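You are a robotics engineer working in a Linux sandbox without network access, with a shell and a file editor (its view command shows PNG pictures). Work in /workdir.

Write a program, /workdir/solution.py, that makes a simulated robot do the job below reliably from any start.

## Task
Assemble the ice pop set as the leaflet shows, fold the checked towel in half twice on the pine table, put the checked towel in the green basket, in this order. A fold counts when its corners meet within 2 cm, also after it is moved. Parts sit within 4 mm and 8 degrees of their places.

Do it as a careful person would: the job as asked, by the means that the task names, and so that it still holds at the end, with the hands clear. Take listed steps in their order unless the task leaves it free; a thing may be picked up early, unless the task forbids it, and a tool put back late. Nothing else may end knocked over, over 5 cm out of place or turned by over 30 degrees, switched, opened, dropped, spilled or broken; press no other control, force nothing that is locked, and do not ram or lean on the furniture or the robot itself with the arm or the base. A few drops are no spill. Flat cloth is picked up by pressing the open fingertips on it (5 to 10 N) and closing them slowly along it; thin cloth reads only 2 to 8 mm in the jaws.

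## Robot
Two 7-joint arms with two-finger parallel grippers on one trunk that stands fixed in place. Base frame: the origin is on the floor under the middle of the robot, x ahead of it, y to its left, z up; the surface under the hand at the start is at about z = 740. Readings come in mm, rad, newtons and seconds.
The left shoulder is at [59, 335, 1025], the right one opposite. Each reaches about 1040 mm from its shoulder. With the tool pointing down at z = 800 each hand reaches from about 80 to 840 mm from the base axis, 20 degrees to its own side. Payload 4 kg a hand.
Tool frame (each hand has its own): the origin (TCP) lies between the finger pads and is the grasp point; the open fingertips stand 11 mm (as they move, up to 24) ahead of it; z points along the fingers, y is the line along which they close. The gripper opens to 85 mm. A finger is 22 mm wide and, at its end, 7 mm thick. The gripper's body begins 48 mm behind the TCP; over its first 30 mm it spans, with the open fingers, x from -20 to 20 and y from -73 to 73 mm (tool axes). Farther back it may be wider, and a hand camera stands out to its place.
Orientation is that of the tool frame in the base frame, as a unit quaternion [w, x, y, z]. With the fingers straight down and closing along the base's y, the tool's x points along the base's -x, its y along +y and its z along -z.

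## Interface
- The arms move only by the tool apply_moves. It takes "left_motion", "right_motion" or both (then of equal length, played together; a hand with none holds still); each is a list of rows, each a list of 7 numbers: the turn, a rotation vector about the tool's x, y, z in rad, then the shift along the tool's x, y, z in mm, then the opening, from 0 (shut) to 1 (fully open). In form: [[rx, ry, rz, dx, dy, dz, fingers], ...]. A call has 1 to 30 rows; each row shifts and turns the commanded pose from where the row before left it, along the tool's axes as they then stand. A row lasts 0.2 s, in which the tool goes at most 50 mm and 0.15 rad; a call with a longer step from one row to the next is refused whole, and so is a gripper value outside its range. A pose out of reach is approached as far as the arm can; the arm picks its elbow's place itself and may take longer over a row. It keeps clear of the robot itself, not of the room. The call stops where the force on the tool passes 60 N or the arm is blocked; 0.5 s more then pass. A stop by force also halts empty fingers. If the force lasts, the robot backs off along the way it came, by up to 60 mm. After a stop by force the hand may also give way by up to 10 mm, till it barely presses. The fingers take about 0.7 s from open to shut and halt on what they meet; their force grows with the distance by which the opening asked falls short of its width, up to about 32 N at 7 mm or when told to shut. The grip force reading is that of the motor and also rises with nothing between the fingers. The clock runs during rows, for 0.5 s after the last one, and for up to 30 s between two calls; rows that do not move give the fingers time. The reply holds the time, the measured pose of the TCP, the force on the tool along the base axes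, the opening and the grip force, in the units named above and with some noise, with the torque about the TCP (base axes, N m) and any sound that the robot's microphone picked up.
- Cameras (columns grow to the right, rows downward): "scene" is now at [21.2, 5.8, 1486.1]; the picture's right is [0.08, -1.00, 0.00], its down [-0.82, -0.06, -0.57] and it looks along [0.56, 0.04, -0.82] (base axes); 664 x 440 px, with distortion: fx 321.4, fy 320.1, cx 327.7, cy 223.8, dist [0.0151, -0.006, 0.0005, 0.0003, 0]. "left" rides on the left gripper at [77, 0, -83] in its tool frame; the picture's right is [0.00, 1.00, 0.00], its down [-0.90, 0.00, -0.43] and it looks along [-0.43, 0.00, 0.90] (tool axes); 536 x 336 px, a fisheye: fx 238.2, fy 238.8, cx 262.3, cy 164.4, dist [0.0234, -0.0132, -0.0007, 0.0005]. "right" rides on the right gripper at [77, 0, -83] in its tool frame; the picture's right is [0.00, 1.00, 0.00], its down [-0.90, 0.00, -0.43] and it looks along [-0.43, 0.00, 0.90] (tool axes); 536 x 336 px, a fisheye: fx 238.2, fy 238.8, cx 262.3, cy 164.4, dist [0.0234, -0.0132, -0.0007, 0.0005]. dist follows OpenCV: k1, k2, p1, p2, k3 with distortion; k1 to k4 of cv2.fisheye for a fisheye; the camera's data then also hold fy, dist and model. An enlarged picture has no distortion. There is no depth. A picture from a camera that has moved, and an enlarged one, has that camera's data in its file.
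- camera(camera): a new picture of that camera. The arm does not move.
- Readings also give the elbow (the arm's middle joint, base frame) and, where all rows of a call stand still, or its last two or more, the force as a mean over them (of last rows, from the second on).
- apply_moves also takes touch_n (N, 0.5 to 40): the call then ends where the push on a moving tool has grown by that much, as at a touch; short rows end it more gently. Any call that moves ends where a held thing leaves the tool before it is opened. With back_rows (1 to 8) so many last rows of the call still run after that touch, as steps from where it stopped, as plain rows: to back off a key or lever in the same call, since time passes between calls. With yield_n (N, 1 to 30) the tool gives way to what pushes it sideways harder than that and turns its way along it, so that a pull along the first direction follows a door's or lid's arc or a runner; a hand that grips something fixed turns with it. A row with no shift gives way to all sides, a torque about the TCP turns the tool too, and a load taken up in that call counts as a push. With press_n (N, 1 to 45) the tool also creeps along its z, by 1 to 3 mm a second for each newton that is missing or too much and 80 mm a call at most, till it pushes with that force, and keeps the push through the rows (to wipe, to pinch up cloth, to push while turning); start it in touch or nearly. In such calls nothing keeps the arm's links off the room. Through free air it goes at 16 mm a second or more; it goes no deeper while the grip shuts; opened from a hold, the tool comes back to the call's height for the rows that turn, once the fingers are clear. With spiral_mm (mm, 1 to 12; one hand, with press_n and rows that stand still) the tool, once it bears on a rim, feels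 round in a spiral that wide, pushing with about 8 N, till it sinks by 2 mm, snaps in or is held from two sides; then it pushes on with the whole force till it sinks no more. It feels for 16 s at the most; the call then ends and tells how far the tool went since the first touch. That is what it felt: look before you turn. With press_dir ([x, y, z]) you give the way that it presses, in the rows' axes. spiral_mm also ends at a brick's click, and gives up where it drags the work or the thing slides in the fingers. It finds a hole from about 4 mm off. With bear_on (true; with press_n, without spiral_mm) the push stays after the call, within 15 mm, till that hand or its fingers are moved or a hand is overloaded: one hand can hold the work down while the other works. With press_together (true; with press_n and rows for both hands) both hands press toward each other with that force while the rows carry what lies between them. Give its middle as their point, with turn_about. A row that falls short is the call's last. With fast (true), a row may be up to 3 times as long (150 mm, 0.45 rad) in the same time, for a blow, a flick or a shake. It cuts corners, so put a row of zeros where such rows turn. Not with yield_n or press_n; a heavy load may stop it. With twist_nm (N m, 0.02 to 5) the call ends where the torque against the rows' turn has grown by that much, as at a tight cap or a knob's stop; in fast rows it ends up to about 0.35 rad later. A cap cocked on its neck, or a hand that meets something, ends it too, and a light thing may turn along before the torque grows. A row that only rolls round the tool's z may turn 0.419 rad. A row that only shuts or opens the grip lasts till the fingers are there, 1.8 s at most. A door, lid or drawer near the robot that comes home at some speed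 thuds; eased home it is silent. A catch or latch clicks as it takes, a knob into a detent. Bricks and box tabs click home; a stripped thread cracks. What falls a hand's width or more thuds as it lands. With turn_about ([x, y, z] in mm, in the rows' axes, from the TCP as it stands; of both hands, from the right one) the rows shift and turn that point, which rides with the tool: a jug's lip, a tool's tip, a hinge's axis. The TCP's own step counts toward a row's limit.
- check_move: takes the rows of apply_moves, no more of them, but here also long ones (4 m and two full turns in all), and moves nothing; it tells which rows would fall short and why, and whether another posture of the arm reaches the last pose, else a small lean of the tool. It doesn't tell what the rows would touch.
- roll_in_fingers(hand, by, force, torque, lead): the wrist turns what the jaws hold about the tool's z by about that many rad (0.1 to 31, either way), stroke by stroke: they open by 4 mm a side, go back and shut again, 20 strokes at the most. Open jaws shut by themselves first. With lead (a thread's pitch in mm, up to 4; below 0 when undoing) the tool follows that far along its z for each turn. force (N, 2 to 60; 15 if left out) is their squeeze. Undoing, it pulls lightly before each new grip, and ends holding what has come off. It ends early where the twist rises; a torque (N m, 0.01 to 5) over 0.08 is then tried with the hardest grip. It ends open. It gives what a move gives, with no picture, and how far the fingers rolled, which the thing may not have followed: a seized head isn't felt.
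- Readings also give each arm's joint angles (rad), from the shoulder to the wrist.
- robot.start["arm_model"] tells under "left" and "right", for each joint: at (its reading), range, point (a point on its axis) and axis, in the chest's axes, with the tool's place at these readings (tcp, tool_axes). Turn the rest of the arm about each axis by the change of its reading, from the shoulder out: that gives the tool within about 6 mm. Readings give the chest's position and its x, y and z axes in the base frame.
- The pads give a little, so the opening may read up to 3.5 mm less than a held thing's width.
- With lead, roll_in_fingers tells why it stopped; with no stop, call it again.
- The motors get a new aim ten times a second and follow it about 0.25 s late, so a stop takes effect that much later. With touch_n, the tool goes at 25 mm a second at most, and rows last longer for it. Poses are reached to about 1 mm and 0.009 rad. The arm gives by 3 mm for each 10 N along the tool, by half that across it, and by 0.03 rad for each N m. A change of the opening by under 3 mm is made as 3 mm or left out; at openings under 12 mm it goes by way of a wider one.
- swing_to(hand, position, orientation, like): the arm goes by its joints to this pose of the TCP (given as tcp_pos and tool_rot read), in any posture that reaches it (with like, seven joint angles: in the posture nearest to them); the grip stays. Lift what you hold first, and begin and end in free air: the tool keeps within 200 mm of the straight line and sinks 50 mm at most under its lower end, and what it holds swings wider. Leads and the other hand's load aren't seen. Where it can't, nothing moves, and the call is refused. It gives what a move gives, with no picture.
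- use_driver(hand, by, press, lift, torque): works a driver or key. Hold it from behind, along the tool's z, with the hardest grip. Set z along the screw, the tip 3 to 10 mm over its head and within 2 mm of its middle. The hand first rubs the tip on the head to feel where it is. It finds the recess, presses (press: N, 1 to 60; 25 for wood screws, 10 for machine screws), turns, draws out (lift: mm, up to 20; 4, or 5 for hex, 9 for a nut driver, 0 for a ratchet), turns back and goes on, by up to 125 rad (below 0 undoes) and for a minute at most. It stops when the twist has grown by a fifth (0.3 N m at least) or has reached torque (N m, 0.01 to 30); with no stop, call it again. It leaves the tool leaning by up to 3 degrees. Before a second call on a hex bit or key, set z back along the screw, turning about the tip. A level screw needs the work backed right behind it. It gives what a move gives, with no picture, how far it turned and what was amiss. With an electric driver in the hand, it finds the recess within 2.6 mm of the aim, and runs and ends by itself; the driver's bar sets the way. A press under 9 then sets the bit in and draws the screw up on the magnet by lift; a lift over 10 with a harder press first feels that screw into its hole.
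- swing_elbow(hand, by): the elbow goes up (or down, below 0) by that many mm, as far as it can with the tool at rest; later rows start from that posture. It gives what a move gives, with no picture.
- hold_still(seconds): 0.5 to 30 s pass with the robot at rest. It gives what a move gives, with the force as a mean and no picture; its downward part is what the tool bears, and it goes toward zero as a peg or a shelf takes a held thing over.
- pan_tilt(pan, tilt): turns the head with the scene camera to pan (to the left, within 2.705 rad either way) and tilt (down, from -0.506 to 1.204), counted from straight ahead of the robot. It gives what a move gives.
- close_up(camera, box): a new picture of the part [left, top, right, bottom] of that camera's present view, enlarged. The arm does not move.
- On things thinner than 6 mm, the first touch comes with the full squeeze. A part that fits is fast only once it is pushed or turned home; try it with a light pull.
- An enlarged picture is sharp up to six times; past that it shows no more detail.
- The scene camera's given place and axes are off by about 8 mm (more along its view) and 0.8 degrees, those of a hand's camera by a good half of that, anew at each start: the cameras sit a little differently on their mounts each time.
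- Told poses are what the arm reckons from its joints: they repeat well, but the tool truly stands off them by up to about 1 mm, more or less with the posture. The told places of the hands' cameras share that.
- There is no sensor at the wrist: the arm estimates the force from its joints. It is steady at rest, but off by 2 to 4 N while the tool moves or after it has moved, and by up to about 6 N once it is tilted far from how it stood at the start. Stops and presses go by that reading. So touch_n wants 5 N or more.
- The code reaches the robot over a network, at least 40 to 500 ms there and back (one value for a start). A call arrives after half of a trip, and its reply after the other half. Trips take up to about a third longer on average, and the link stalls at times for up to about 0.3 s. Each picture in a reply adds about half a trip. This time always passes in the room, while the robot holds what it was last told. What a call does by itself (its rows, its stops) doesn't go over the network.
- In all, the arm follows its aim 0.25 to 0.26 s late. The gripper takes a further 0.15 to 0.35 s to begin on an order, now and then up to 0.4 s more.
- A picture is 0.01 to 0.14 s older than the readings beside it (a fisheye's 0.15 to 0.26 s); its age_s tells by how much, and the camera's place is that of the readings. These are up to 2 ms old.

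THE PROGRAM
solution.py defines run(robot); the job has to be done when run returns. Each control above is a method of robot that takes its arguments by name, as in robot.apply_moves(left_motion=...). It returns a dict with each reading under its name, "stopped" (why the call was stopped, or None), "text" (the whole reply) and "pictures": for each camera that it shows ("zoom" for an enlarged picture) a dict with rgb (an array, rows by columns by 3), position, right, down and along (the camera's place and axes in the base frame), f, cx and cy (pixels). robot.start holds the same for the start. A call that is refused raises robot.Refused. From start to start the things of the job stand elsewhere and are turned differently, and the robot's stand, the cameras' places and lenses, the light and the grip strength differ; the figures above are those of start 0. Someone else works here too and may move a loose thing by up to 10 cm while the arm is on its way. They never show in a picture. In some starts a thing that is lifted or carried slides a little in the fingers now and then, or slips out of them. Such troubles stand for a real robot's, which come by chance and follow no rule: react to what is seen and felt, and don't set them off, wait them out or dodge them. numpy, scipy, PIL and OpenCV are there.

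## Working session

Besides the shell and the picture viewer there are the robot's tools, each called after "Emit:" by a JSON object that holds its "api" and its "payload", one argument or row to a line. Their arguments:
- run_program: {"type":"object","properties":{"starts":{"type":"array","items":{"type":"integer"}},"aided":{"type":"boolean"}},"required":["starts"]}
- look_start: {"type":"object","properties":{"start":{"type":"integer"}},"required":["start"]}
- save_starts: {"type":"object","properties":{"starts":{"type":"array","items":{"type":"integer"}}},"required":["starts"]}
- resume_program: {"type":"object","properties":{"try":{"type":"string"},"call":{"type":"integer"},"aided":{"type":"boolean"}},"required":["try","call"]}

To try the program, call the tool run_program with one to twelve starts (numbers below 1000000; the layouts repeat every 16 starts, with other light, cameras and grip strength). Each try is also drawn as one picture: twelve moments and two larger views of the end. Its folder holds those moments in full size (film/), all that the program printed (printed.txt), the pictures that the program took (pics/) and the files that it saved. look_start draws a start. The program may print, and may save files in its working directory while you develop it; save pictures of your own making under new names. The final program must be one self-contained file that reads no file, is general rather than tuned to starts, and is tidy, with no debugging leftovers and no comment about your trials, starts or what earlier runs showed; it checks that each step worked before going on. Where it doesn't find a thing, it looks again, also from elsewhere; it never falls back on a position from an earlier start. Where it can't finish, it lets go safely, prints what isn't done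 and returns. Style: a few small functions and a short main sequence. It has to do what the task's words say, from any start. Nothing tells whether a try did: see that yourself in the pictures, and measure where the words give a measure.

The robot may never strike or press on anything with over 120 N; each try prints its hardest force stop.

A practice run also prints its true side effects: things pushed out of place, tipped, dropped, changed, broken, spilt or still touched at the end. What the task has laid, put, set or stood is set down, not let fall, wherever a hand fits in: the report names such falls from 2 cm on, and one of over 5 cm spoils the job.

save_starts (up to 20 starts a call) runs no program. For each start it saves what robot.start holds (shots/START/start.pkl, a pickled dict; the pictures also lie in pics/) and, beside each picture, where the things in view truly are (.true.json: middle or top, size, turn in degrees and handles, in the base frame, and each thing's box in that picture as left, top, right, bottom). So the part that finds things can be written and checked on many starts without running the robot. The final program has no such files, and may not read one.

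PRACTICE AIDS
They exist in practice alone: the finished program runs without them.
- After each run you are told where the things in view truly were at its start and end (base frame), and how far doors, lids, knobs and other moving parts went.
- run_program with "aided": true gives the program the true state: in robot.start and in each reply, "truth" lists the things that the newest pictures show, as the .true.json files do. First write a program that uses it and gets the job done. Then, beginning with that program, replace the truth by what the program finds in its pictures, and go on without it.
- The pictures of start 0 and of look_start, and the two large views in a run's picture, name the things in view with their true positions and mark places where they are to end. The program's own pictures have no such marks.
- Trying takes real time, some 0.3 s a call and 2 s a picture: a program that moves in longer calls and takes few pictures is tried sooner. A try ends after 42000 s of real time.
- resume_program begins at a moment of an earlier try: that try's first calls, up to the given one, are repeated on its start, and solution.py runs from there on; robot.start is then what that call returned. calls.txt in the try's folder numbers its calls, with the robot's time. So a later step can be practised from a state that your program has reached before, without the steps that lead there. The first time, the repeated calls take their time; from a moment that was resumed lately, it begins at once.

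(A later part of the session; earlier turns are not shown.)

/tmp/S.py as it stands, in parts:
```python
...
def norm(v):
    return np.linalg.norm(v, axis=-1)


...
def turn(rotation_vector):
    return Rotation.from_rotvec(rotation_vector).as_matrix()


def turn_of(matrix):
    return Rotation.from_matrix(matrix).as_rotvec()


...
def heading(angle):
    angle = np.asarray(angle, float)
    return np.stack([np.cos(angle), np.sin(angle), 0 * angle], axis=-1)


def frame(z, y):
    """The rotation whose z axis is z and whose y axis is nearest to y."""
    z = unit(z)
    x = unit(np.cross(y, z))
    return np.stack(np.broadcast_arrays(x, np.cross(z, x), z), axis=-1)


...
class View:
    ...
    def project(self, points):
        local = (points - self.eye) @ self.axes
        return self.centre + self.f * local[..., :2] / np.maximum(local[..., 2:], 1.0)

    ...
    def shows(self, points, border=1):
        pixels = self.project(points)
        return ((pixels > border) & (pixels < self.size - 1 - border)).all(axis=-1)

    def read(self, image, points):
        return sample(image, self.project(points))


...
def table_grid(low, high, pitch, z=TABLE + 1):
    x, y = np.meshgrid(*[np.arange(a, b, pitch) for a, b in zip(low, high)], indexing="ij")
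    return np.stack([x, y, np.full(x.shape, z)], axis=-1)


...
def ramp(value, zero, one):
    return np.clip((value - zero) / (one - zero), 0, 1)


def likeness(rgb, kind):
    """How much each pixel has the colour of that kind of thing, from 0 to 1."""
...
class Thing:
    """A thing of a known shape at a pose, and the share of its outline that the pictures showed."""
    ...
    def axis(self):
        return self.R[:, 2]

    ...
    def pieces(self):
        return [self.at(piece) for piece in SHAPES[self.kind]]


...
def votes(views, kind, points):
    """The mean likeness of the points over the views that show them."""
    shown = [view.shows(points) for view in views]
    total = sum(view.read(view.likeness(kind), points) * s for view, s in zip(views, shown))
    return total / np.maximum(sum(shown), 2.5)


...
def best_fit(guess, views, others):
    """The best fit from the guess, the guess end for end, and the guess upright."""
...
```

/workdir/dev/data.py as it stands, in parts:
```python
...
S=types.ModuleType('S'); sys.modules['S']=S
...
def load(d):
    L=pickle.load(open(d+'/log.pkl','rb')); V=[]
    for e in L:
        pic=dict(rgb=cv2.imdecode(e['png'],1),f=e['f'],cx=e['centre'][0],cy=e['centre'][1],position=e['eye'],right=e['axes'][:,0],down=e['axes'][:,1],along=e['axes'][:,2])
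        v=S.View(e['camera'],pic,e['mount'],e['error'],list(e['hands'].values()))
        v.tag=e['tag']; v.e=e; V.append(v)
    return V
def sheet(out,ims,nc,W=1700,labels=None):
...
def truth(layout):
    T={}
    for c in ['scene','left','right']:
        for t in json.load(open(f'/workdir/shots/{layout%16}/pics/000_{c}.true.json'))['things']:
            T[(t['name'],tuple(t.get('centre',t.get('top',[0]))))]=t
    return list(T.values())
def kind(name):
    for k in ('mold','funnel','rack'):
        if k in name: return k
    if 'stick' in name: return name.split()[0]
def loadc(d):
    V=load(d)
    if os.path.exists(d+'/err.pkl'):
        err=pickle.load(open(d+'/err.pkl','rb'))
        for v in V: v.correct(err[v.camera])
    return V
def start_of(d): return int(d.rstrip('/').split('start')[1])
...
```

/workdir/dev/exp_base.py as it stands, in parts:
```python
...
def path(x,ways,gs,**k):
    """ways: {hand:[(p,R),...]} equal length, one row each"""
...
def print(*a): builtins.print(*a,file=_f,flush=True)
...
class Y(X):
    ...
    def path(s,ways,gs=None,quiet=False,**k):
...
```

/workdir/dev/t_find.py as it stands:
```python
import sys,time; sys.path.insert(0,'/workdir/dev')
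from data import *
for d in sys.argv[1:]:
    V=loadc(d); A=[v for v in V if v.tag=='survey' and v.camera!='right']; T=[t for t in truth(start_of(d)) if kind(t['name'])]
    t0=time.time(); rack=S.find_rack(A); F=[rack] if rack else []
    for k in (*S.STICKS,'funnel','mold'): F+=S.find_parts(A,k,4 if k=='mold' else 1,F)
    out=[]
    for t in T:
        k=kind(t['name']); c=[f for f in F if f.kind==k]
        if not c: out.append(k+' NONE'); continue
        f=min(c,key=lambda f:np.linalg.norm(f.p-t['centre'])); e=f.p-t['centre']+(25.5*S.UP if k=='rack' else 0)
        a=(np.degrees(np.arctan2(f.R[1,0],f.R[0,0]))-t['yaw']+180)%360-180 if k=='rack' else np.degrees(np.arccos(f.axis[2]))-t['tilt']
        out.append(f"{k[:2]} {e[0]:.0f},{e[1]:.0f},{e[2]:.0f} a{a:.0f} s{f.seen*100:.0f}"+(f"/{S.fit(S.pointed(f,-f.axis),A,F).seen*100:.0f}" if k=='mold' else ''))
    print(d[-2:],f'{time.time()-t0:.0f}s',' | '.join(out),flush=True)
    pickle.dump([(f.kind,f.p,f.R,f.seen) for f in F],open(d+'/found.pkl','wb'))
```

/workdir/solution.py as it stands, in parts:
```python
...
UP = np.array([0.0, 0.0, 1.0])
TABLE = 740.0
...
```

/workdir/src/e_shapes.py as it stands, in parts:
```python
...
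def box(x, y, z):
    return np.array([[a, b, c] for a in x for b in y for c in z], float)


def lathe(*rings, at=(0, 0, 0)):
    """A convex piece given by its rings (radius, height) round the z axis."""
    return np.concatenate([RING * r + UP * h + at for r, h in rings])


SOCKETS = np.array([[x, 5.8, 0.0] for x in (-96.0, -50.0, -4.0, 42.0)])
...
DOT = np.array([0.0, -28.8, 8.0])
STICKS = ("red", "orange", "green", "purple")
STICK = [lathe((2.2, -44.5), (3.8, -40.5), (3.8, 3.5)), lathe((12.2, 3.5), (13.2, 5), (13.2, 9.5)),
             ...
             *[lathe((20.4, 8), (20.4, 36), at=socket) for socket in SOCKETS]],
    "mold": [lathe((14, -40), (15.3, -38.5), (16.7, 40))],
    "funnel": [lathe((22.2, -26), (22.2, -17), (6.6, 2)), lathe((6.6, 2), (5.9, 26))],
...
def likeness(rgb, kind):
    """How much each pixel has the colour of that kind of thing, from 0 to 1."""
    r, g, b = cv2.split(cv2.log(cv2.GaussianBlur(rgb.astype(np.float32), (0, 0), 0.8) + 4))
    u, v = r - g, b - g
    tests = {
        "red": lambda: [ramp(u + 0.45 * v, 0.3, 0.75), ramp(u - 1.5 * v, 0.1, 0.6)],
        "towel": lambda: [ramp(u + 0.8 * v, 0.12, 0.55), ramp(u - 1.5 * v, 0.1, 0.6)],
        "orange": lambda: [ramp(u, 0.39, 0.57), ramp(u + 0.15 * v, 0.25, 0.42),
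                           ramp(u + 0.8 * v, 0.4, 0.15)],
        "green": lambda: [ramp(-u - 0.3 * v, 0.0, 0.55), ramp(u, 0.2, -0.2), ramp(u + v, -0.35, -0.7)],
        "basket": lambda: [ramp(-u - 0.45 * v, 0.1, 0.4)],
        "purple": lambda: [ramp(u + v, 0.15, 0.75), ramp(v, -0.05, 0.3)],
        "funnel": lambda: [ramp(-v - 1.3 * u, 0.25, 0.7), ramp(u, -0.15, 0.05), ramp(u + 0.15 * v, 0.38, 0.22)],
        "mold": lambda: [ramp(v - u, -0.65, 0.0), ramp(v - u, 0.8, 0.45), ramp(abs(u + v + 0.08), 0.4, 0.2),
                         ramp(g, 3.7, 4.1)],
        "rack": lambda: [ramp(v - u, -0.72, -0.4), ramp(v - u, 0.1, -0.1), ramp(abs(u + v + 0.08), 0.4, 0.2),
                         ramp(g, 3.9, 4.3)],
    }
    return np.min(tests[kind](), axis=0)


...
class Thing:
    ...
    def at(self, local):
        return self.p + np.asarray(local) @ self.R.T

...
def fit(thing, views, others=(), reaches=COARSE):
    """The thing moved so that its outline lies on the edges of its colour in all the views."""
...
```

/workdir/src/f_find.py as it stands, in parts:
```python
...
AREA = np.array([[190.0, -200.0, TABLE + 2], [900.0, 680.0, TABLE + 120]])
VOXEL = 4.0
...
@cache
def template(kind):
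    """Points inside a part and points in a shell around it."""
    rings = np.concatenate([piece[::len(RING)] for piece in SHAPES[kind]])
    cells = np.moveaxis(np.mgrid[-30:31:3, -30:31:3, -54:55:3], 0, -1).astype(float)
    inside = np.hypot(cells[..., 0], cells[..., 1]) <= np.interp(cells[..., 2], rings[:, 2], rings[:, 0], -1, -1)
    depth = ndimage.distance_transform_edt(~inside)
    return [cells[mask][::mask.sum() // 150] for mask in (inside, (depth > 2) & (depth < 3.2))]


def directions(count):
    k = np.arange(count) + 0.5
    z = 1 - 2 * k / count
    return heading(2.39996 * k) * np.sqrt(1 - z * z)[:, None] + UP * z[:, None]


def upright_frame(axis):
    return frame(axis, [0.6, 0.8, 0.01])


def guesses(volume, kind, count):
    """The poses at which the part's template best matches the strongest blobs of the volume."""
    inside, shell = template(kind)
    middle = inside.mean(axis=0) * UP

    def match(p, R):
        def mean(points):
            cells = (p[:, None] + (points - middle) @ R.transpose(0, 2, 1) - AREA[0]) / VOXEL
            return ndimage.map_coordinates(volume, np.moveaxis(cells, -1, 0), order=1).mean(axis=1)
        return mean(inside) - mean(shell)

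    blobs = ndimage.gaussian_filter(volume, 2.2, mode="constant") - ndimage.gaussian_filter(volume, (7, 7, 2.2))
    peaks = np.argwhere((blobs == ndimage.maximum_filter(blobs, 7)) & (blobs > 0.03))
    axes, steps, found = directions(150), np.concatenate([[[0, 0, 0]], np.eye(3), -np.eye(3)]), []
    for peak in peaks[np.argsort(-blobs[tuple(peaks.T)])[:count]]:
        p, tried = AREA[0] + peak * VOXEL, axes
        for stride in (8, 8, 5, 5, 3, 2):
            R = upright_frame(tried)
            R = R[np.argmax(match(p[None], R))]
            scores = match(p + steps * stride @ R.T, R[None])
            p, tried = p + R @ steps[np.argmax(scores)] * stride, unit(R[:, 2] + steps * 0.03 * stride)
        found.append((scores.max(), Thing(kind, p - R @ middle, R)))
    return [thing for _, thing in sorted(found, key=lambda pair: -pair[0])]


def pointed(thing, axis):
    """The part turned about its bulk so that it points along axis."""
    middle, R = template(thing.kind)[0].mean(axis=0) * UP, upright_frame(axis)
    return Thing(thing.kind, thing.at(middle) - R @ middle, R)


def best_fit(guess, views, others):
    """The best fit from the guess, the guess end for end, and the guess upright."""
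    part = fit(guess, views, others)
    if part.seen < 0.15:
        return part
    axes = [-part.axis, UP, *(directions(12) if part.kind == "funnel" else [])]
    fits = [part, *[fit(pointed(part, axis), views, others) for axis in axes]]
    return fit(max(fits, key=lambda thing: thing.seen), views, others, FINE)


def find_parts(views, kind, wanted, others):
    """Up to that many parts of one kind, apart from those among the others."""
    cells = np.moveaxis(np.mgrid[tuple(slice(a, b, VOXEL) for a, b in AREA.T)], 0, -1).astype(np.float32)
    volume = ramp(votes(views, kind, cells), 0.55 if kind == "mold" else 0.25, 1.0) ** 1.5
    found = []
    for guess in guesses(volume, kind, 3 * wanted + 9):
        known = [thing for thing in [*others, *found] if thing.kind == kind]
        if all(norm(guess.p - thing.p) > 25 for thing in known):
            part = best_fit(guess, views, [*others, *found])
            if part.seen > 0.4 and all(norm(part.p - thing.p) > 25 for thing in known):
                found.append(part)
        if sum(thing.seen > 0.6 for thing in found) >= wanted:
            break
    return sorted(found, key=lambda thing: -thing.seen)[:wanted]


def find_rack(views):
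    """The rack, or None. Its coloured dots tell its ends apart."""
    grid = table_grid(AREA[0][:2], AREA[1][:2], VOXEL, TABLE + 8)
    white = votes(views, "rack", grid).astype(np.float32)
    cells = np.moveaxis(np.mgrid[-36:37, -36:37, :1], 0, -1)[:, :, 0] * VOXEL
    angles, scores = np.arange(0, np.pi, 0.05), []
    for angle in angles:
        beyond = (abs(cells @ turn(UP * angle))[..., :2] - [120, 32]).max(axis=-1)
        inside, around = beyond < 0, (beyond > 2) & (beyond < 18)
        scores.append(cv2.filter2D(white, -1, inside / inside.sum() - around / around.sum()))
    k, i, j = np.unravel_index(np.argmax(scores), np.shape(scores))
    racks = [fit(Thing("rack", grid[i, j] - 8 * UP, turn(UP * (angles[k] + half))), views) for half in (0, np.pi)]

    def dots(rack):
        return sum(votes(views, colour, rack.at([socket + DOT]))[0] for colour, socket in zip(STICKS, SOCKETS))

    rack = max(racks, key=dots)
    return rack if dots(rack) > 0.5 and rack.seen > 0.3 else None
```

```bash
cd /workdir; python3 - <<'E'
s=open('/workdir/src/f_find.py').read()
a=s.index('@cache\ndef template'); b=s.index('def directions')
s=s[:a]+'''@cache
def template(kind):
    """Points spread along the inside of a part, and points in a shell around it."""
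    rings = np.concatenate([piece[::len(RING)] for piece in SHAPES[kind]])
    k = np.arange(120)
    height = np.linspace(rings[0, 2] + 1, rings[-1, 2] - 1, len(k))
    radius, around = np.interp(height, rings[:, 2], rings[:, 0]), heading(2.39996 * k)
    inside = around * (0.6 * radius)[:, None] + UP * height[:, None]
    widest = rings[np.argmax(rings[:, 0])]
    brim = RING * (widest[0] - 4) + UP * widest[2]
    shell = around * (ndimage.maximum_filter(radius, 9) + 7)[:, None] + UP * height[:, None]
    ends = [RING[::3] * r + UP * (h + 8 * np.sign(h)) for r, _, h in rings[[0, -1]]]
    return np.concatenate([inside, brim]), np.concatenate([shell, *ends])


'''+s[b:]
a=s.index('def guesses'); b=s.index('def best_fit')
s=s[:a]+'''def guesses(volume, kind, count):
    """The poses at which the part's template best matches the volume, best first."""
    inside, shell = template(kind)
    blobs = ndimage.gaussian_filter(volume, 2.2, mode="constant") - ndimage.gaussian_filter(volume, (7, 7, 2.2))
    blobs *= np.indices(volume.shape).sum(axis=0) % 2
    blobs /= ndimage.maximum_filter(blobs, 15) + 0.1
    cells = np.column_stack(np.unravel_index(np.argsort(-blobs, axis=None)[:2500], volume.shape))
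    padded = np.pad(volume, 20)
    padded[:, :, :19] = -1
    strides = np.array(padded.strides) // padded.itemsize
    middle, frames = bulk(kind), upright_frame(directions(160))

    def mean(points, R):
        offsets = np.rint((points - middle) @ R.T / VOXEL).astype(int) @ strides
        return padded.ravel()[((cells + 20) @ strides)[:, None] + offsets]

    scores = np.array([mean(inside, R).mean(axis=1) - 0.7 * mean(shell, R).clip(0).mean(axis=1) for R in frames])
    found = []
    for n in np.argsort(-scores.max(axis=0)):
        R = frames[np.argmax(scores[:, n])]
        guess = Thing(kind, AREA[0] + cells[n] * VOXEL - R @ middle, R)
        if len(found) < count and all(norm(guess.p - thing.p) > 20 for thing in found):
            found.append(guess)
    return found


def bulk(kind):
    """Where a part is thickest, in its own frame."""
    return UP * {"mold": 0.0, "funnel": -14.0}.get(kind, 11.0)


def pointed(thing, axis):
    """The part turned about its bulk so that it points along axis."""
    R = upright_frame(axis)
    return Thing(thing.kind, thing.at(bulk(thing.kind)) - R @ bulk(thing.kind), R)


'''+s[b:]
s=s.replace("if part.seen > 0.4 and all(","rests = -5 < np.concatenate(part.pieces())[:, 2].min() - TABLE < 40\n            if part.seen > 0.35 and rests and all(")
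open('/workdir/src/f_find.py','w').write(s)
E
cat > dev/t_all.sh <<'E'
cd /workdir; python3 dev/t_find.py runs/009* runs/010_start1* runs/010_start30 runs/010_start20 > /tmp/o1 & python3 dev/t_find.py runs/010_start2[1-9] >/tmp/o2; wait; cat /tmp/o1 /tmp/o2 | sed 's/-0\([, ]\)/0\1/g'
E
bash dev/t_all.sh
```

```text
t0 12s ra -3,-1,0 a0 s63 | mo 123,-70,1 a0 s72/63 | re -2,0,0 a1 s74 | mo -2,-1,-1 a0 s62/68 | or -3,-1,-2 a1 s62 | mo -2,0,1 a0 s72/63 | gr -2,0,1 a1 s75 | mo -3,-1,0 a-1 s77/66 | pu -3,-1,0 a1 s67 | fu -2,0,-1 a2 s71
t7 13s ra -1,2,0 a0 s56 | mo 0,2,3 a0 s74/64 | re 0,2,2 a1 s75 | mo 0,3,2 a1 s55/49 | or 0,1,1 a-1 s59 | mo 0,1,1 a1 s77/69 | gr -1,3,3 a1 s71 | mo 0,2,2 a0 s80/73 | pu 0,2,1 a0 s74 | fu 0,2,0 a2 s69
16 11s ra 0,1,0 a0 s78 | mo 126,-70,1 a0 s80/68 | re 1,0,-1 a1 s82 | mo 1,1,-1 a3 s67/73 | or 0,-1,-1 a4 s62 | mo 1,0,1 a0 s80/68 | gr 0,0,0 a1 s86 | mo 0,-1,0 a0 s88/82 | pu 1,1,0 a2 s70 | fu 0,1,-2 a3 s70
17 10s ra -1,1,0 a0 s70 | mo -1,1,1 a0 s80/72 | re 0,2,0 a2 s76 | mo -1,1,1 a0 s83/69 | or -2,0,1 a0 s60 | mo -1,1,1 a0 s83/70 | gr -1,2,-1 a2 s70 | mo 0,1,0 a0 s77/67 | pu -2,2,0 a2 s71 | fu -2,1,0 a0 s70
18 9s ra -2,1,0 a-1 s80 | mo -1,0,1 a0 s89/81 | re -1,0,1 a1 s71 | mo 0,0,1 a0 s85/75 | or -1,0,0 a1 s76 | mo -1,0,1 a0 s88/76 | gr -1,0,0 a0 s82 | mo 0,0,0 a1 s86/78 | pu -1,1,0 a1 s80 | fu -1,0,-1 a3 s65
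30 10s ra -2,2,0 a0 s75 | mo -1,2,1 a0 s72/68 | re 0,2,0 a-1 s79 | mo 0,1,1 a1 s71/65 | or -1,1,0 a0 s78 | mo -1,2,1 a0 s76/69 | gr 0,1,0 a0 s80 | mo -1,1,1 a0 s82/74 | pu 0,3,-1 a-2 s73 | fu -1,0,0 a1 s63
20 11s ra 0,1,0 a0 s78 | mo 0,0,2 a0 s80/65 | re -1,0,1 a0 s70 | mo 0,1,1 a0 s80/68 | or 1,0,1 a4 s59 | mo -1,1,1 a1 s83/69 | gr 0,1,1 a2 s77 | mo 0,1,1 a0 s78/68 | pu -1,1,0 a1 s70 | fu -1,0,-1 a0 s73
21 11s ra -1,1,0 a0 s74 | mo -1,0,1 a0 s79/68 | re 0,0,1 a0 s77 | mo 0,0,0 a0 s77/71 | or 0,-1,0 a0 s74 | mo 0,0,1 a1 s74/67 | gr 0,0,0 a1 s83 | mo -1,0,1 a1 s83/71 | pu -1,0,0 a0 s78 | fu 1,1,1 a-1 s66
23 10s ra -1,1,0 a0 s73 | mo 0,1,1 a0 s86/72 | re 0,1,-1 a0 s84 | mo 0,1,1 a0 s71/61 | or 0,0,-2 a0 s66 | mo 0,0,0 a0 s87/75 | gr 0,2,0 a1 s80 | mo 0,1,0 a0 s88/76 | pu 0,1,-1 a1 s78 | fu 0,0,-2 a1 s73
24 12s ra -1,1,0 a-1 s69 | mo 0,0,0 a0 s86/72 | re 0,0,0 a0 s78 | mo 80,-134,0 a0 s86/72 | or -3,-1,3 a-8 s39 | mo 0,-1,0 a0 s91/79 | gr 0,0,-1 a1 s80 | mo 0,-1,-1 a1 s88/79 | pu 0,1,0 a1 s80 | fu 0,0,-2 a1 s69
25 12s ra -1,2,0 a0 s66 | mo -1,0,1 a0 s83/69 | re -1,0,1 a0 s85 | mo -1,1,1 a0 s83/75 | or 0,-1,0 a2 s64 | mo -3,-197,1 a0 s83/69 | gr 0,0,1 a1 s86 | mo 0,0,2 a0 s87/73 | pu 0,0,0 a2 s82 | fu -1,0,-2 a2 s70
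27 9s ra -2,0,0 a0 s73 | mo -1,0,2 a0 s81/73 | re -1,1,0 a1 s83 | mo -1,-1,2 a0 s86/74 | or -1,-2,0 a-1 s64 | mo -1,0,1 a0 s84/72 | gr -1,1,1 a0 s75 | mo -1,0,2 a1 s90/78 | pu -2,0,0 a1 s80 | fu -1,0,-1 a1 s77
28 12s ra 1,1,0 a0 s58 | mo 1,-1,1 a1 s74/64 | re 1,-2,1 a2 s70 | mo 2,-1,1 a0 s74/64 | or 0,-2,0 a0 s61 | mo 0,-1,1 a0 s81/71 | gr 1,-2,0 a2 s75 | mo 2,-1,0 a1 s75/72 | pu 1,-1,0 a1 s73 | fu 1,-1,-3 a1 s63
29 10s ra 0,1,0 a0 s74 | mo 0,0,1 a1 s86/73 | re 1,1,0 a2 s74 | mo 1,1,1 a0 s81/68 | or 0,-1,1 a1 s76 | mo 0,1,0 a1 s73/69 | gr 0,0,0 a0 s81 | mo 1,0,-1 a-1 s87/78 | pu 0,0,-1 a1 s77 | fu 1,0,-2 a3 s65
```

```bash
cd /workdir; cat > /tmp/t.py <<'E'
import sys,time; sys.path.insert(0,'/workdir/dev')
from data import *
for d,k,near in [(16,'mold',(440,379)),(24,'mold',(476,444)),(25,'mold',(420,368))]:
    d=glob.glob('runs/0[01][90]_start%d'%d)[0]; V=loadc(d); A=[v for v in V if v.tag=='survey' and v.camera!='right']
    c=np.array(min([t['centre'] for t in truth(start_of(d)) if kind(t['name'])==k],key=lambda c:np.linalg.norm(np.array(c[:2])-near)))
    cells = np.moveaxis(np.mgrid[tuple(slice(a, b, 4.) for a, b in S.AREA.T)], 0, -1).astype(np.float32)
    vol=S.ramp(S.votes(A,k,cells),0.55 if k=='mold' else .25,1)**1.5
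    G=S.guesses(vol,k,21); print(d,k,c,len(G),[float(np.round(v.read(v.likeness(k),c[None])[0],2)) for v in A])
    for i,g in enumerate(G[:12]):
        b=S.best_fit(g,A,[]); print('  ',i,g.p.round(),g.axis,'|',b.p.round(),b.axis,round(b.seen,2))
E
python3 /tmp/t.py
```

```text
runs/010_start16 mold [440. 379. 790.] 21 [0.949999988079071, 1.0, 1.0, 0.49000000953674316, 0.6399999856948853, 0.8700000047683716]
   0 [570. 192. 758.] [-0.01 -1.   -0.01] | [572. 191. 756.] [-0.02 -1.    0.02] 0.88
   1 [570. 172. 762.] [ 0.05  0.97 -0.22] | [572. 191. 756.] [-0.02 -1.    0.02] 0.89
   2 [570. 212. 754.] [-0.01 -1.   -0.01] | [572. 191. 756.] [ 0.03  1.   -0.05] 0.8
   3 [570. 188. 778.] [ 0.03 -0.72 -0.69] | [572. 190. 756.] [ 0.01  1.   -0.02] 0.8
   4 [566. 212. 774.] [ 0.21 -0.82 -0.53] | [572. 191. 756.] [ 0.03  1.   -0.05] 0.8
   5 [542. 524. 782.] [ 0.03 -0.72 -0.69] | [542. 520. 780.] [-0.06  0.6   0.8 ] 0.67
   6 [550. 548. 774.] [-0.33 -0.34  0.88] | [550. 547. 776.] [-0.33 -0.39  0.86] 0.29
   7 [566. 152. 754.] [0.18 0.98 0.04] | [572. 188. 756.] [-0.02 -1.    0.02] 0.66
   8 [542. 528. 810.] [ 0.2   0.56 -0.81] | [541. 531. 810.] [-0.19 -0.61  0.77] 0.29
   9 [570. 168. 782.] [ 0.1  -0.05 -0.99] | [568. 167. 785.] [ 0.12 -0.05 -0.99] 0.29
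   10 [538. 504. 782.] [-0.15  0.25  0.96] | [541. 516. 783.] [ 0.08 -0.44 -0.9 ] 0.54
   11 [546. 540. 794.] [-0.25 -0.57  0.78] | [546. 545. 791.] [ 0.27  0.54 -0.8 ] 0.29
runs/010_start24 mold [476. 444. 790.] 21 [0.7799999713897705, 0.9800000190734863, 1.0, 0.6000000238418579, 0.6899999976158142, 0.8100000023841858]
   0 [602. 212. 754.] [-0.01 -1.   -0.01] | [602. 209. 755.] [-0.01 -1.    0.  ] 0.88
   1 [618. 104. 758.] [-0.16  0.99 -0.06] | [616. 106. 757.] [ 0.11 -0.99  0.03] 0.9
   2 [618. 124. 754.] [-0.01 -1.   -0.01] | [616. 105. 757.] [-0.1   0.99 -0.08] 0.78
   3 [602. 232. 758.] [-0.01 -1.   -0.01] | [602. 209. 755.] [-0.01  1.   -0.01] 0.81
   4 [622.  84. 758.] [-0.16  0.99 -0.06] | [616. 105. 756.] [ 0.12 -0.99  0.01] 0.78
   5 [598. 192. 762.] [ 0.05  0.97 -0.22] | [602. 209. 755.] [-0.01 -1.    0.01] 0.88
   6 [610. 144. 758.] [-0.16  0.99 -0.06] | [610. 143. 756.] [-0.2   0.98 -0.03] 0.42
   7 [606. 172. 758.] [-0.16  0.99 -0.06] | [607. 167. 755.] [-0.17  0.98 -0.02] 0.39
   8 [594. 208. 774.] [ 0.21 -0.82 -0.53] | [602. 209. 755.] [-0.01 -1.    0.  ] 0.88
   9 [610. 120. 774.] [ 0.21 -0.82 -0.53] | [616. 105. 757.] [-0.1   0.99 -0.08] 0.78
   10 [610. 100. 778.] [ 0.1   0.76 -0.64] | [616. 106. 757.] [ 0.11 -0.99  0.03] 0.89
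   11 [598. 188. 782.] [ 0.1  -0.05 -0.99] | [597. 190. 784.] [-0.13  0.29  0.95] 0.33
runs/010_start25 mold [420. 368. 790.] 21 [1.0, 1.0, 0.8700000047683716, 0.5299999713897705, 0.6399999856948853, 0.9399999976158142]
   0 [646. 232. 786.] [ 0.1  -0.05 -0.99] | [648. 231. 782.] [-0.   -0.01  1.  ] 0.87
   1 [646. 232. 810.] [ 0.1  -0.05 -0.99] | [648. 231. 782.] [-0.   -0.01  1.  ] 0.87
   2 [390. 112. 778.] [0.04 0.1  0.99] | [391. 112. 781.] [ 0.   -0.01  1.  ] 0.83
   3 [414. 172. 790.] [0.04 0.1  0.99] | [417. 171. 791.] [ 0.   -0.01  1.  ] 0.83
   4 [394. 112. 798.] [-0.19 -0.05 -0.98] | [391. 112. 781.] [ 0.   -0.01  1.  ] 0.83
   5 [418. 172. 810.] [-0.19 -0.05 -0.98] | [417. 171. 791.] [ 0.   -0.01  1.  ] 0.83
   6 [650. 232. 766.] [0.04 0.1  0.99] | [648. 231. 782.] [-0.   -0.01  1.  ] 0.87
   7 [642. 224. 830.] [ 0.13  0.21 -0.97] | [648. 231. 782.] [-0.   -0.01  1.  ] 0.87
   8 [422. 172. 830.] [-0.19 -0.05 -0.98] | [417. 171. 805.] [ 0.   -0.01  1.  ] 0.44
   9 [418. 172. 770.] [0.04 0.1  0.99] | [417. 171. 791.] [ 0.   -0.01  1.  ] 0.83
   10 [390. 112. 818.] [ 0.1  -0.05 -0.99] | [391. 112. 781.] [ 0.   -0.01  1.  ] 0.83
   11 [662. 228. 798.] [-0.47  0.04 -0.88] | [648. 231. 782.] [-0.   -0.01  1.  ] 0.87
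```

```bash
cd /workdir; python3 - <<'E'
s=open('/workdir/src/f_find.py').read()
s=s.replace("def guesses(volume, kind, count):","def guesses(volume, kind):")
a=s.index("    found = []\n    for n in np.argsort(-scores.max"); b=s.index("def bulk")
s=s[:a]+'''    for n in np.argsort(-scores.max(axis=0)):
        R = frames[np.argmax(scores[:, n])]
        yield Thing(kind, AREA[0] + cells[n] * VOXEL - R @ middle, R)


def apart(a, b, by):
    """Whether the middle of a is farther than that from the axis of b."""
    offset = (a.p - b.p) @ b.R
    return norm(offset - UP * np.clip(offset[2], -35, 35)) > by


'''+s[b:]
a=s.index("    found = []\n    for guess in"); b=s.index("    return sorted(found, key=lambda thing: -thing.seen)[:wanted]")
s=s[:a]+'''    known, found, tried = [thing for thing in others if thing.kind == kind], [], []
    for guess in guesses(volume, kind):
        if all(apart(guess, thing, 24) for thing in known + found) and all(apart(guess, t, 14) for t in tried):
            tried.append(guess)
            part = best_fit(guess, views, [*others, *found])
            rests = -5 < np.concatenate(part.pieces())[:, 2].min() - TABLE < 40
            if part.seen > 0.35 and rests and all(apart(part, thing, 24) for thing in known + found):
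                found.append(part)
            if sum(thing.seen > 0.6 for thing in found) >= wanted or len(tried) > 8 * wanted + 8:
                break
'''+s[b:]
s=s.replace('0.55 if kind == "mold" else 0.25','0.5 if kind == "mold" else 0.25')
open('/workdir/src/f_find.py','w').write(s)
s=open('/workdir/dev/t_find.py').read()
s=s.replace("A,F).seen","A,[g for g in F if g is not f]).seen")
open('/workdir/dev/t_find.py','w').write(s)
E
bash dev/t_all.sh | tr '|' '\n' | awk '/NONE/ || /[0-9][0-9],/ || /,-?[0-9][0-9]/ || /a-?[0-9][0-9]/ || /s[0-5][0-9]/ {print} /s ra/ {print $1}' | tr '\n' ';'
cat > /tmp/t.py <<'E'
import sys,time; sys.path.insert(0,'/workdir/dev')
from data import *
ims=[]
for d in (16,25,28,24):
    V=loadc('runs/010_start%d'%d); A=[v for v in V if v.tag=='survey' and v.camera!='right']
    g=S.table_grid((250,0),(900,650),1.5,750)[::-1,::-1]
    C=np.stack([np.where(v.shows(g)[...,None],v.read(v.rgb.astype(np.float32),g),np.nan) for v in A])
    m=np.nan_to_num(np.nanmedian(C,0)); L=np.log(m+4); u=L[...,0]-L[...,1]; w=L[...,2]-L[...,1]
    g[...,2]=801; D=[]
    for v in A:
        gr=v.rgb[...,0].astype(np.float32); D.append(np.where(v.shows(g),v.read(1-gr/(cv2.morphologyEx(gr,cv2.MORPH_CLOSE,np.ones((11,11)))+5),g),np.nan))
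    ims+=[m.astype(np.uint8),S.ramp(u+.35*w,.02,.22),S.ramp(np.nan_to_num(np.nanmedian(D,0)),0,.7)]
sheet('a.png',ims,6,1700)
E
python3 /tmp/t.py 2>/dev/null
```

```text
t0;t7 18s ra -1,2,0 a0 s56 ;t7; mo 0,3,2 a1 s55/49 ; or 0,1,1 a-1 s59 ;16;17;18;30;20; or 1,0,1 a4 s59 ;21;23;24; or -3,-1,3 a-8 s39 ;25;27;28 10s ra 1,1,0 a0 s58 ;28;29;
```

View /workdir/pics/a.png

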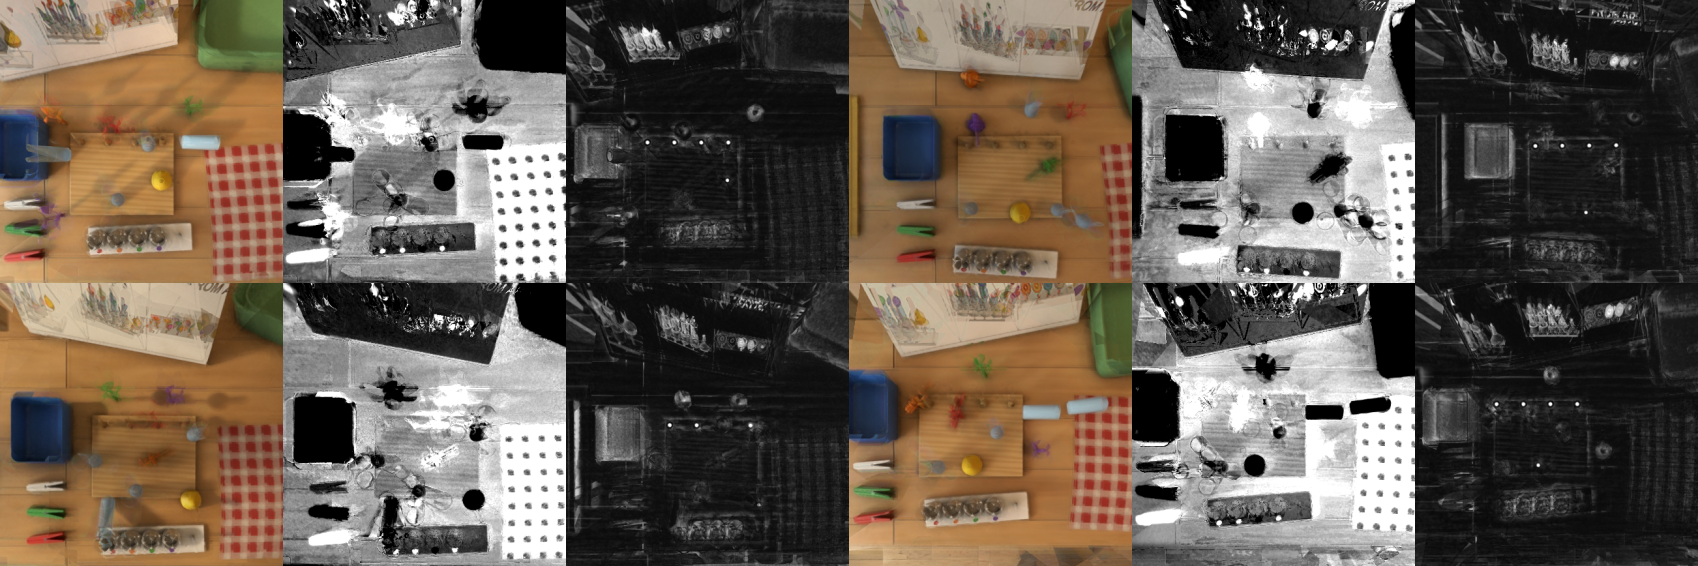

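```bash
cd /workdir; python3 - <<'E'
s=open('/workdir/src/f_find.py').read()
a=s.index('def find_rack')
s=s[:a]+'''def best_match(grid, maps, patterns, reach, angles):
    """The pose on the table at which the patterns, functions of x and y, best match the maps."""
    pitch = norm(grid[1, 0] - grid[0, 0])
    side = np.arange(-(reach // pitch), reach // pitch + 1) * pitch
    x, y = np.meshgrid(side, side, indexing="ij")
    best = (-np.inf,)
    for angle in angles:
        kernels = patterns(x * np.cos(angle) + y * np.sin(angle), y * np.cos(angle) - x * np.sin(angle))
        score = sum(cv2.filter2D(m.astype(np.float32), -1, k, borderType=cv2.BORDER_CONSTANT)
                    for m, k in zip(maps, kernels))
        best = max(best, (score.max(), angle, np.unravel_index(score.argmax(), score.shape)))
    return np.append(grid[best[2]][:2], TABLE), turn(UP * best[1]), best[0]


def rectangle(x, y, half_length, half_width):
    """A pattern that adds up what is inside a rectangle, less what is just around it."""
    beyond = np.maximum(abs(x) - half_length, abs(y) - half_width)
    inside, around = beyond < 0, (beyond > 2) & (beyond < 18)
    return inside / inside.sum() - around / around.sum()


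def find_rack(views):
    """The rack, or None. Its coloured dots tell its ends apart."""
    grid = table_grid(AREA[0][:2], AREA[1][:2], VOXEL, TABLE + 8)
    p, R, _ = best_match(grid, [votes(views, "rack", grid)], lambda x, y: [rectangle(x, y, 120, 32)],
                         150, np.arange(0, np.pi, 0.05))

    def dots(rack):
        return sum(votes(views, colour, rack.at([socket + DOT]))[0] for colour, socket in zip(STICKS, SOCKETS))

    rack = max((fit(Thing("rack", p, R * [end, end, 1]), views) for end in (1, -1)), key=dots)
    return rack if dots(rack) > 0.5 and rack.seen > 0.3 else None


def find_board(views):
    """The drying board: yellower than the table, with dark holes at the tops of its pegs."""
    def median(kind, z):
        grid = table_grid(AREA[0][:2], AREA[1][:2], 3, z)
        values = np.ma.array([view.read(view.likeness(kind), grid) for view in views],
                             mask=[~view.shows(grid) for view in views])
        return grid, np.ma.median(values, axis=0).filled(0)

    def patterns(x, y):
        pegs = sum(np.exp(-((x - a) ** 2 + (y - b) ** 2) / 12) for a, b, _ in PEGS)
        return rectangle(x, y, 120, 95), 3 * pegs / pegs.sum()

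    grid, tone = median("wood tone", TABLE + 10)
    wood = median("clutter", TABLE + 10)[1] < 0.1
    yellower = np.clip((np.median(tone[wood & (tone > 0)]) - tone) / 0.12, -1, 1) * wood
    p, R, _ = best_match(grid, [yellower, median("hole", TABLE + 61)[1]], patterns, 180,
                         np.arange(0, 2 * np.pi, 0.035))
    return Thing("board", p, R)


def find_clutter(views, things):
    """Points on whatever else stands on the table: tub, pegs for clothes, basket and leaflet."""
    cells = np.moveaxis(np.mgrid[190:1000:5, -420:740:5, TABLE + 7:TABLE + 53:5], 0, -1)
    foreign, white, count = np.zeros((3, *cells.shape[:3]))
    for view in views:
        known = np.zeros(view.rgb.shape[:2], np.uint8)
        for piece in view.hands + [piece for thing in things for piece in thing.pieces()]:
            if ((piece - view.eye) @ view.axes[:, 2]).min() > 5:
                cv2.fillConvexPoly(known, cv2.convexHull(np.int32(view.project(piece))), 1)
        shown = view.shows(cells) & (view.read(cv2.dilate(known, np.ones((7, 7))), cells) == 0)
        foreign += shown * view.read(ndimage.grey_closing(view.likeness("clutter"), 5), cells)
        white += shown * view.read(ndimage.grey_closing(view.likeness("rack"), 15), cells)
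        count += shown
    solid = ndimage.binary_opening((count > 2) & (foreign > 0.85 * count), np.ones((2, 2, 1)))
    solid = np.logical_and.accumulate(solid, axis=2)
    tall = ndimage.binary_opening((solid & (white > 0.7 * count))[..., -1], np.ones((5, 5)))
    wall = cells[tall & ~ndimage.binary_erosion(tall)][:, -1]
    leaning = [wall + [0.3 * rise, 0, rise] for rise in range(0, 230, 8)]
    return np.concatenate([cells[solid & ~ndimage.binary_erosion(solid, border_value=0)], *leaning])
'''
open('/workdir/src/f_find.py','w').write(s)
s=open('/workdir/src/e_shapes.py').read()
s=s.replace('STICKS = (','PEGS = np.array([[x, 72.0, 0.0] for x in (-93.0, -31.0, 31.0, 93.0)])\nSTICKS = (')
s=s.replace('''    "mold": [lathe''','''    "board": [box((-120, 120), (-95, 95), (0, 10)), *[lathe((7.5, 10), (7.5, 62), at=peg) for peg in PEGS]],
    "mold": [lathe''')
s=s.replace('''    }
    return np.min(tests''','''        "wood tone": lambda: [ramp(u + 0.35 * v, -0.05, 0.3)],
        "hole": lambda: [ramp(ndimage.grey_closing(r, 11) - r, 0.2, 1.0)],
        "clutter": lambda: [np.maximum(ramp(u - 0.4 * v, 0.36, 0.26), ramp(u, 0.15, 0.05)) ** 1],
    }
    return np.min(tests''').replace("np.maximum(ramp(u - 0.4 * v, 0.36, 0.26), ramp(u, 0.15, 0.05)) ** 1","np.maximum(ramp(u - 0.4 * v, 0.38, 0.28), ramp(u, 0.15, 0.05))")
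open('/workdir/src/e_shapes.py','w').write(s)
E
cat > dev/t_obs.py <<'E'
import sys,time; sys.path.insert(0,'/workdir/dev')
from data import *
ims=[]
for d in sorted(glob.glob('runs/010*')):
    V=loadc(d); A=[v for v in V if v.tag=='survey' and v.camera!='right']; F=[S.Thing(*f) for f in pickle.load(open(d+'/found.pkl','rb'))]
    t0=time.time(); B=S.find_board(A); t1=time.time(); C=S.find_clutter(A,F); print(d[-2:],B.p,np.degrees(S.turn_of(B.R)[2]).round(),len(C),f'{t1-t0:.1f} {time.time()-t1:.1f}')
    pickle.dump(((B.p,B.R),C),open(d+'/obs.pkl','wb'))
    g=S.table_grid((200,-150),(950,700),2,745)[::-1,::-1]
    m=np.nan_to_num(np.nanmedian(np.stack([np.where(v.shows(g)[...,None],v.read(v.rgb.astype(np.float32),g),np.nan) for v in A]),0)).astype(np.uint8).copy()
    px=lambda p:(int((698-p[1])/2),int((948-p[0])/2))
    for p in C[np.argsort(C[:,2])]:
        if p[2]<830: cv2.circle(m,px(p),0,(255,0,255) if p[2]>795 else (0,255,255) if p[2]>775 else (0,0,255),-1)
    for P in B.pieces(): cv2.polylines(m,[cv2.convexHull(np.int32([px(p) for p in P]))],True,(255,255,255))
    ims.append(m)
sheet('a.png',ims,4,1700)
E
python3 dev/t_obs.py 2>&1 | grep -v -i -e warn -e nanmed
```

```text
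16 [499. 370. 740.] -89.0 23379 1.3 0.4
17 [499. 271. 740.] -89.0 28737 1.3 0.4
18 [601. 169. 740.] -89.0 10784 1.3 0.4
20 [550. 220. 740.] -89.0 20344 1.3 0.4
21 [499. 268. 740.] -89.0 32135 1.3 0.4
23 [499. 319. 740.] -89.0 26977 1.3 0.4
24 [550. 370. 740.] -89.0 23288 1.3 0.4
25 [493. 280. 740.] -89.0 30011 1.3 0.4
27 [448. 319. 740.] -89.0 35094 1.3 0.4
28 [502. 319. 740.] -89.0 26769 1.3 0.4
29 [490. 265. 740.] -91.0 31687 1.3 0.3
30 [550. 319. 740.] -89.0 25923 1.3 0.4
```

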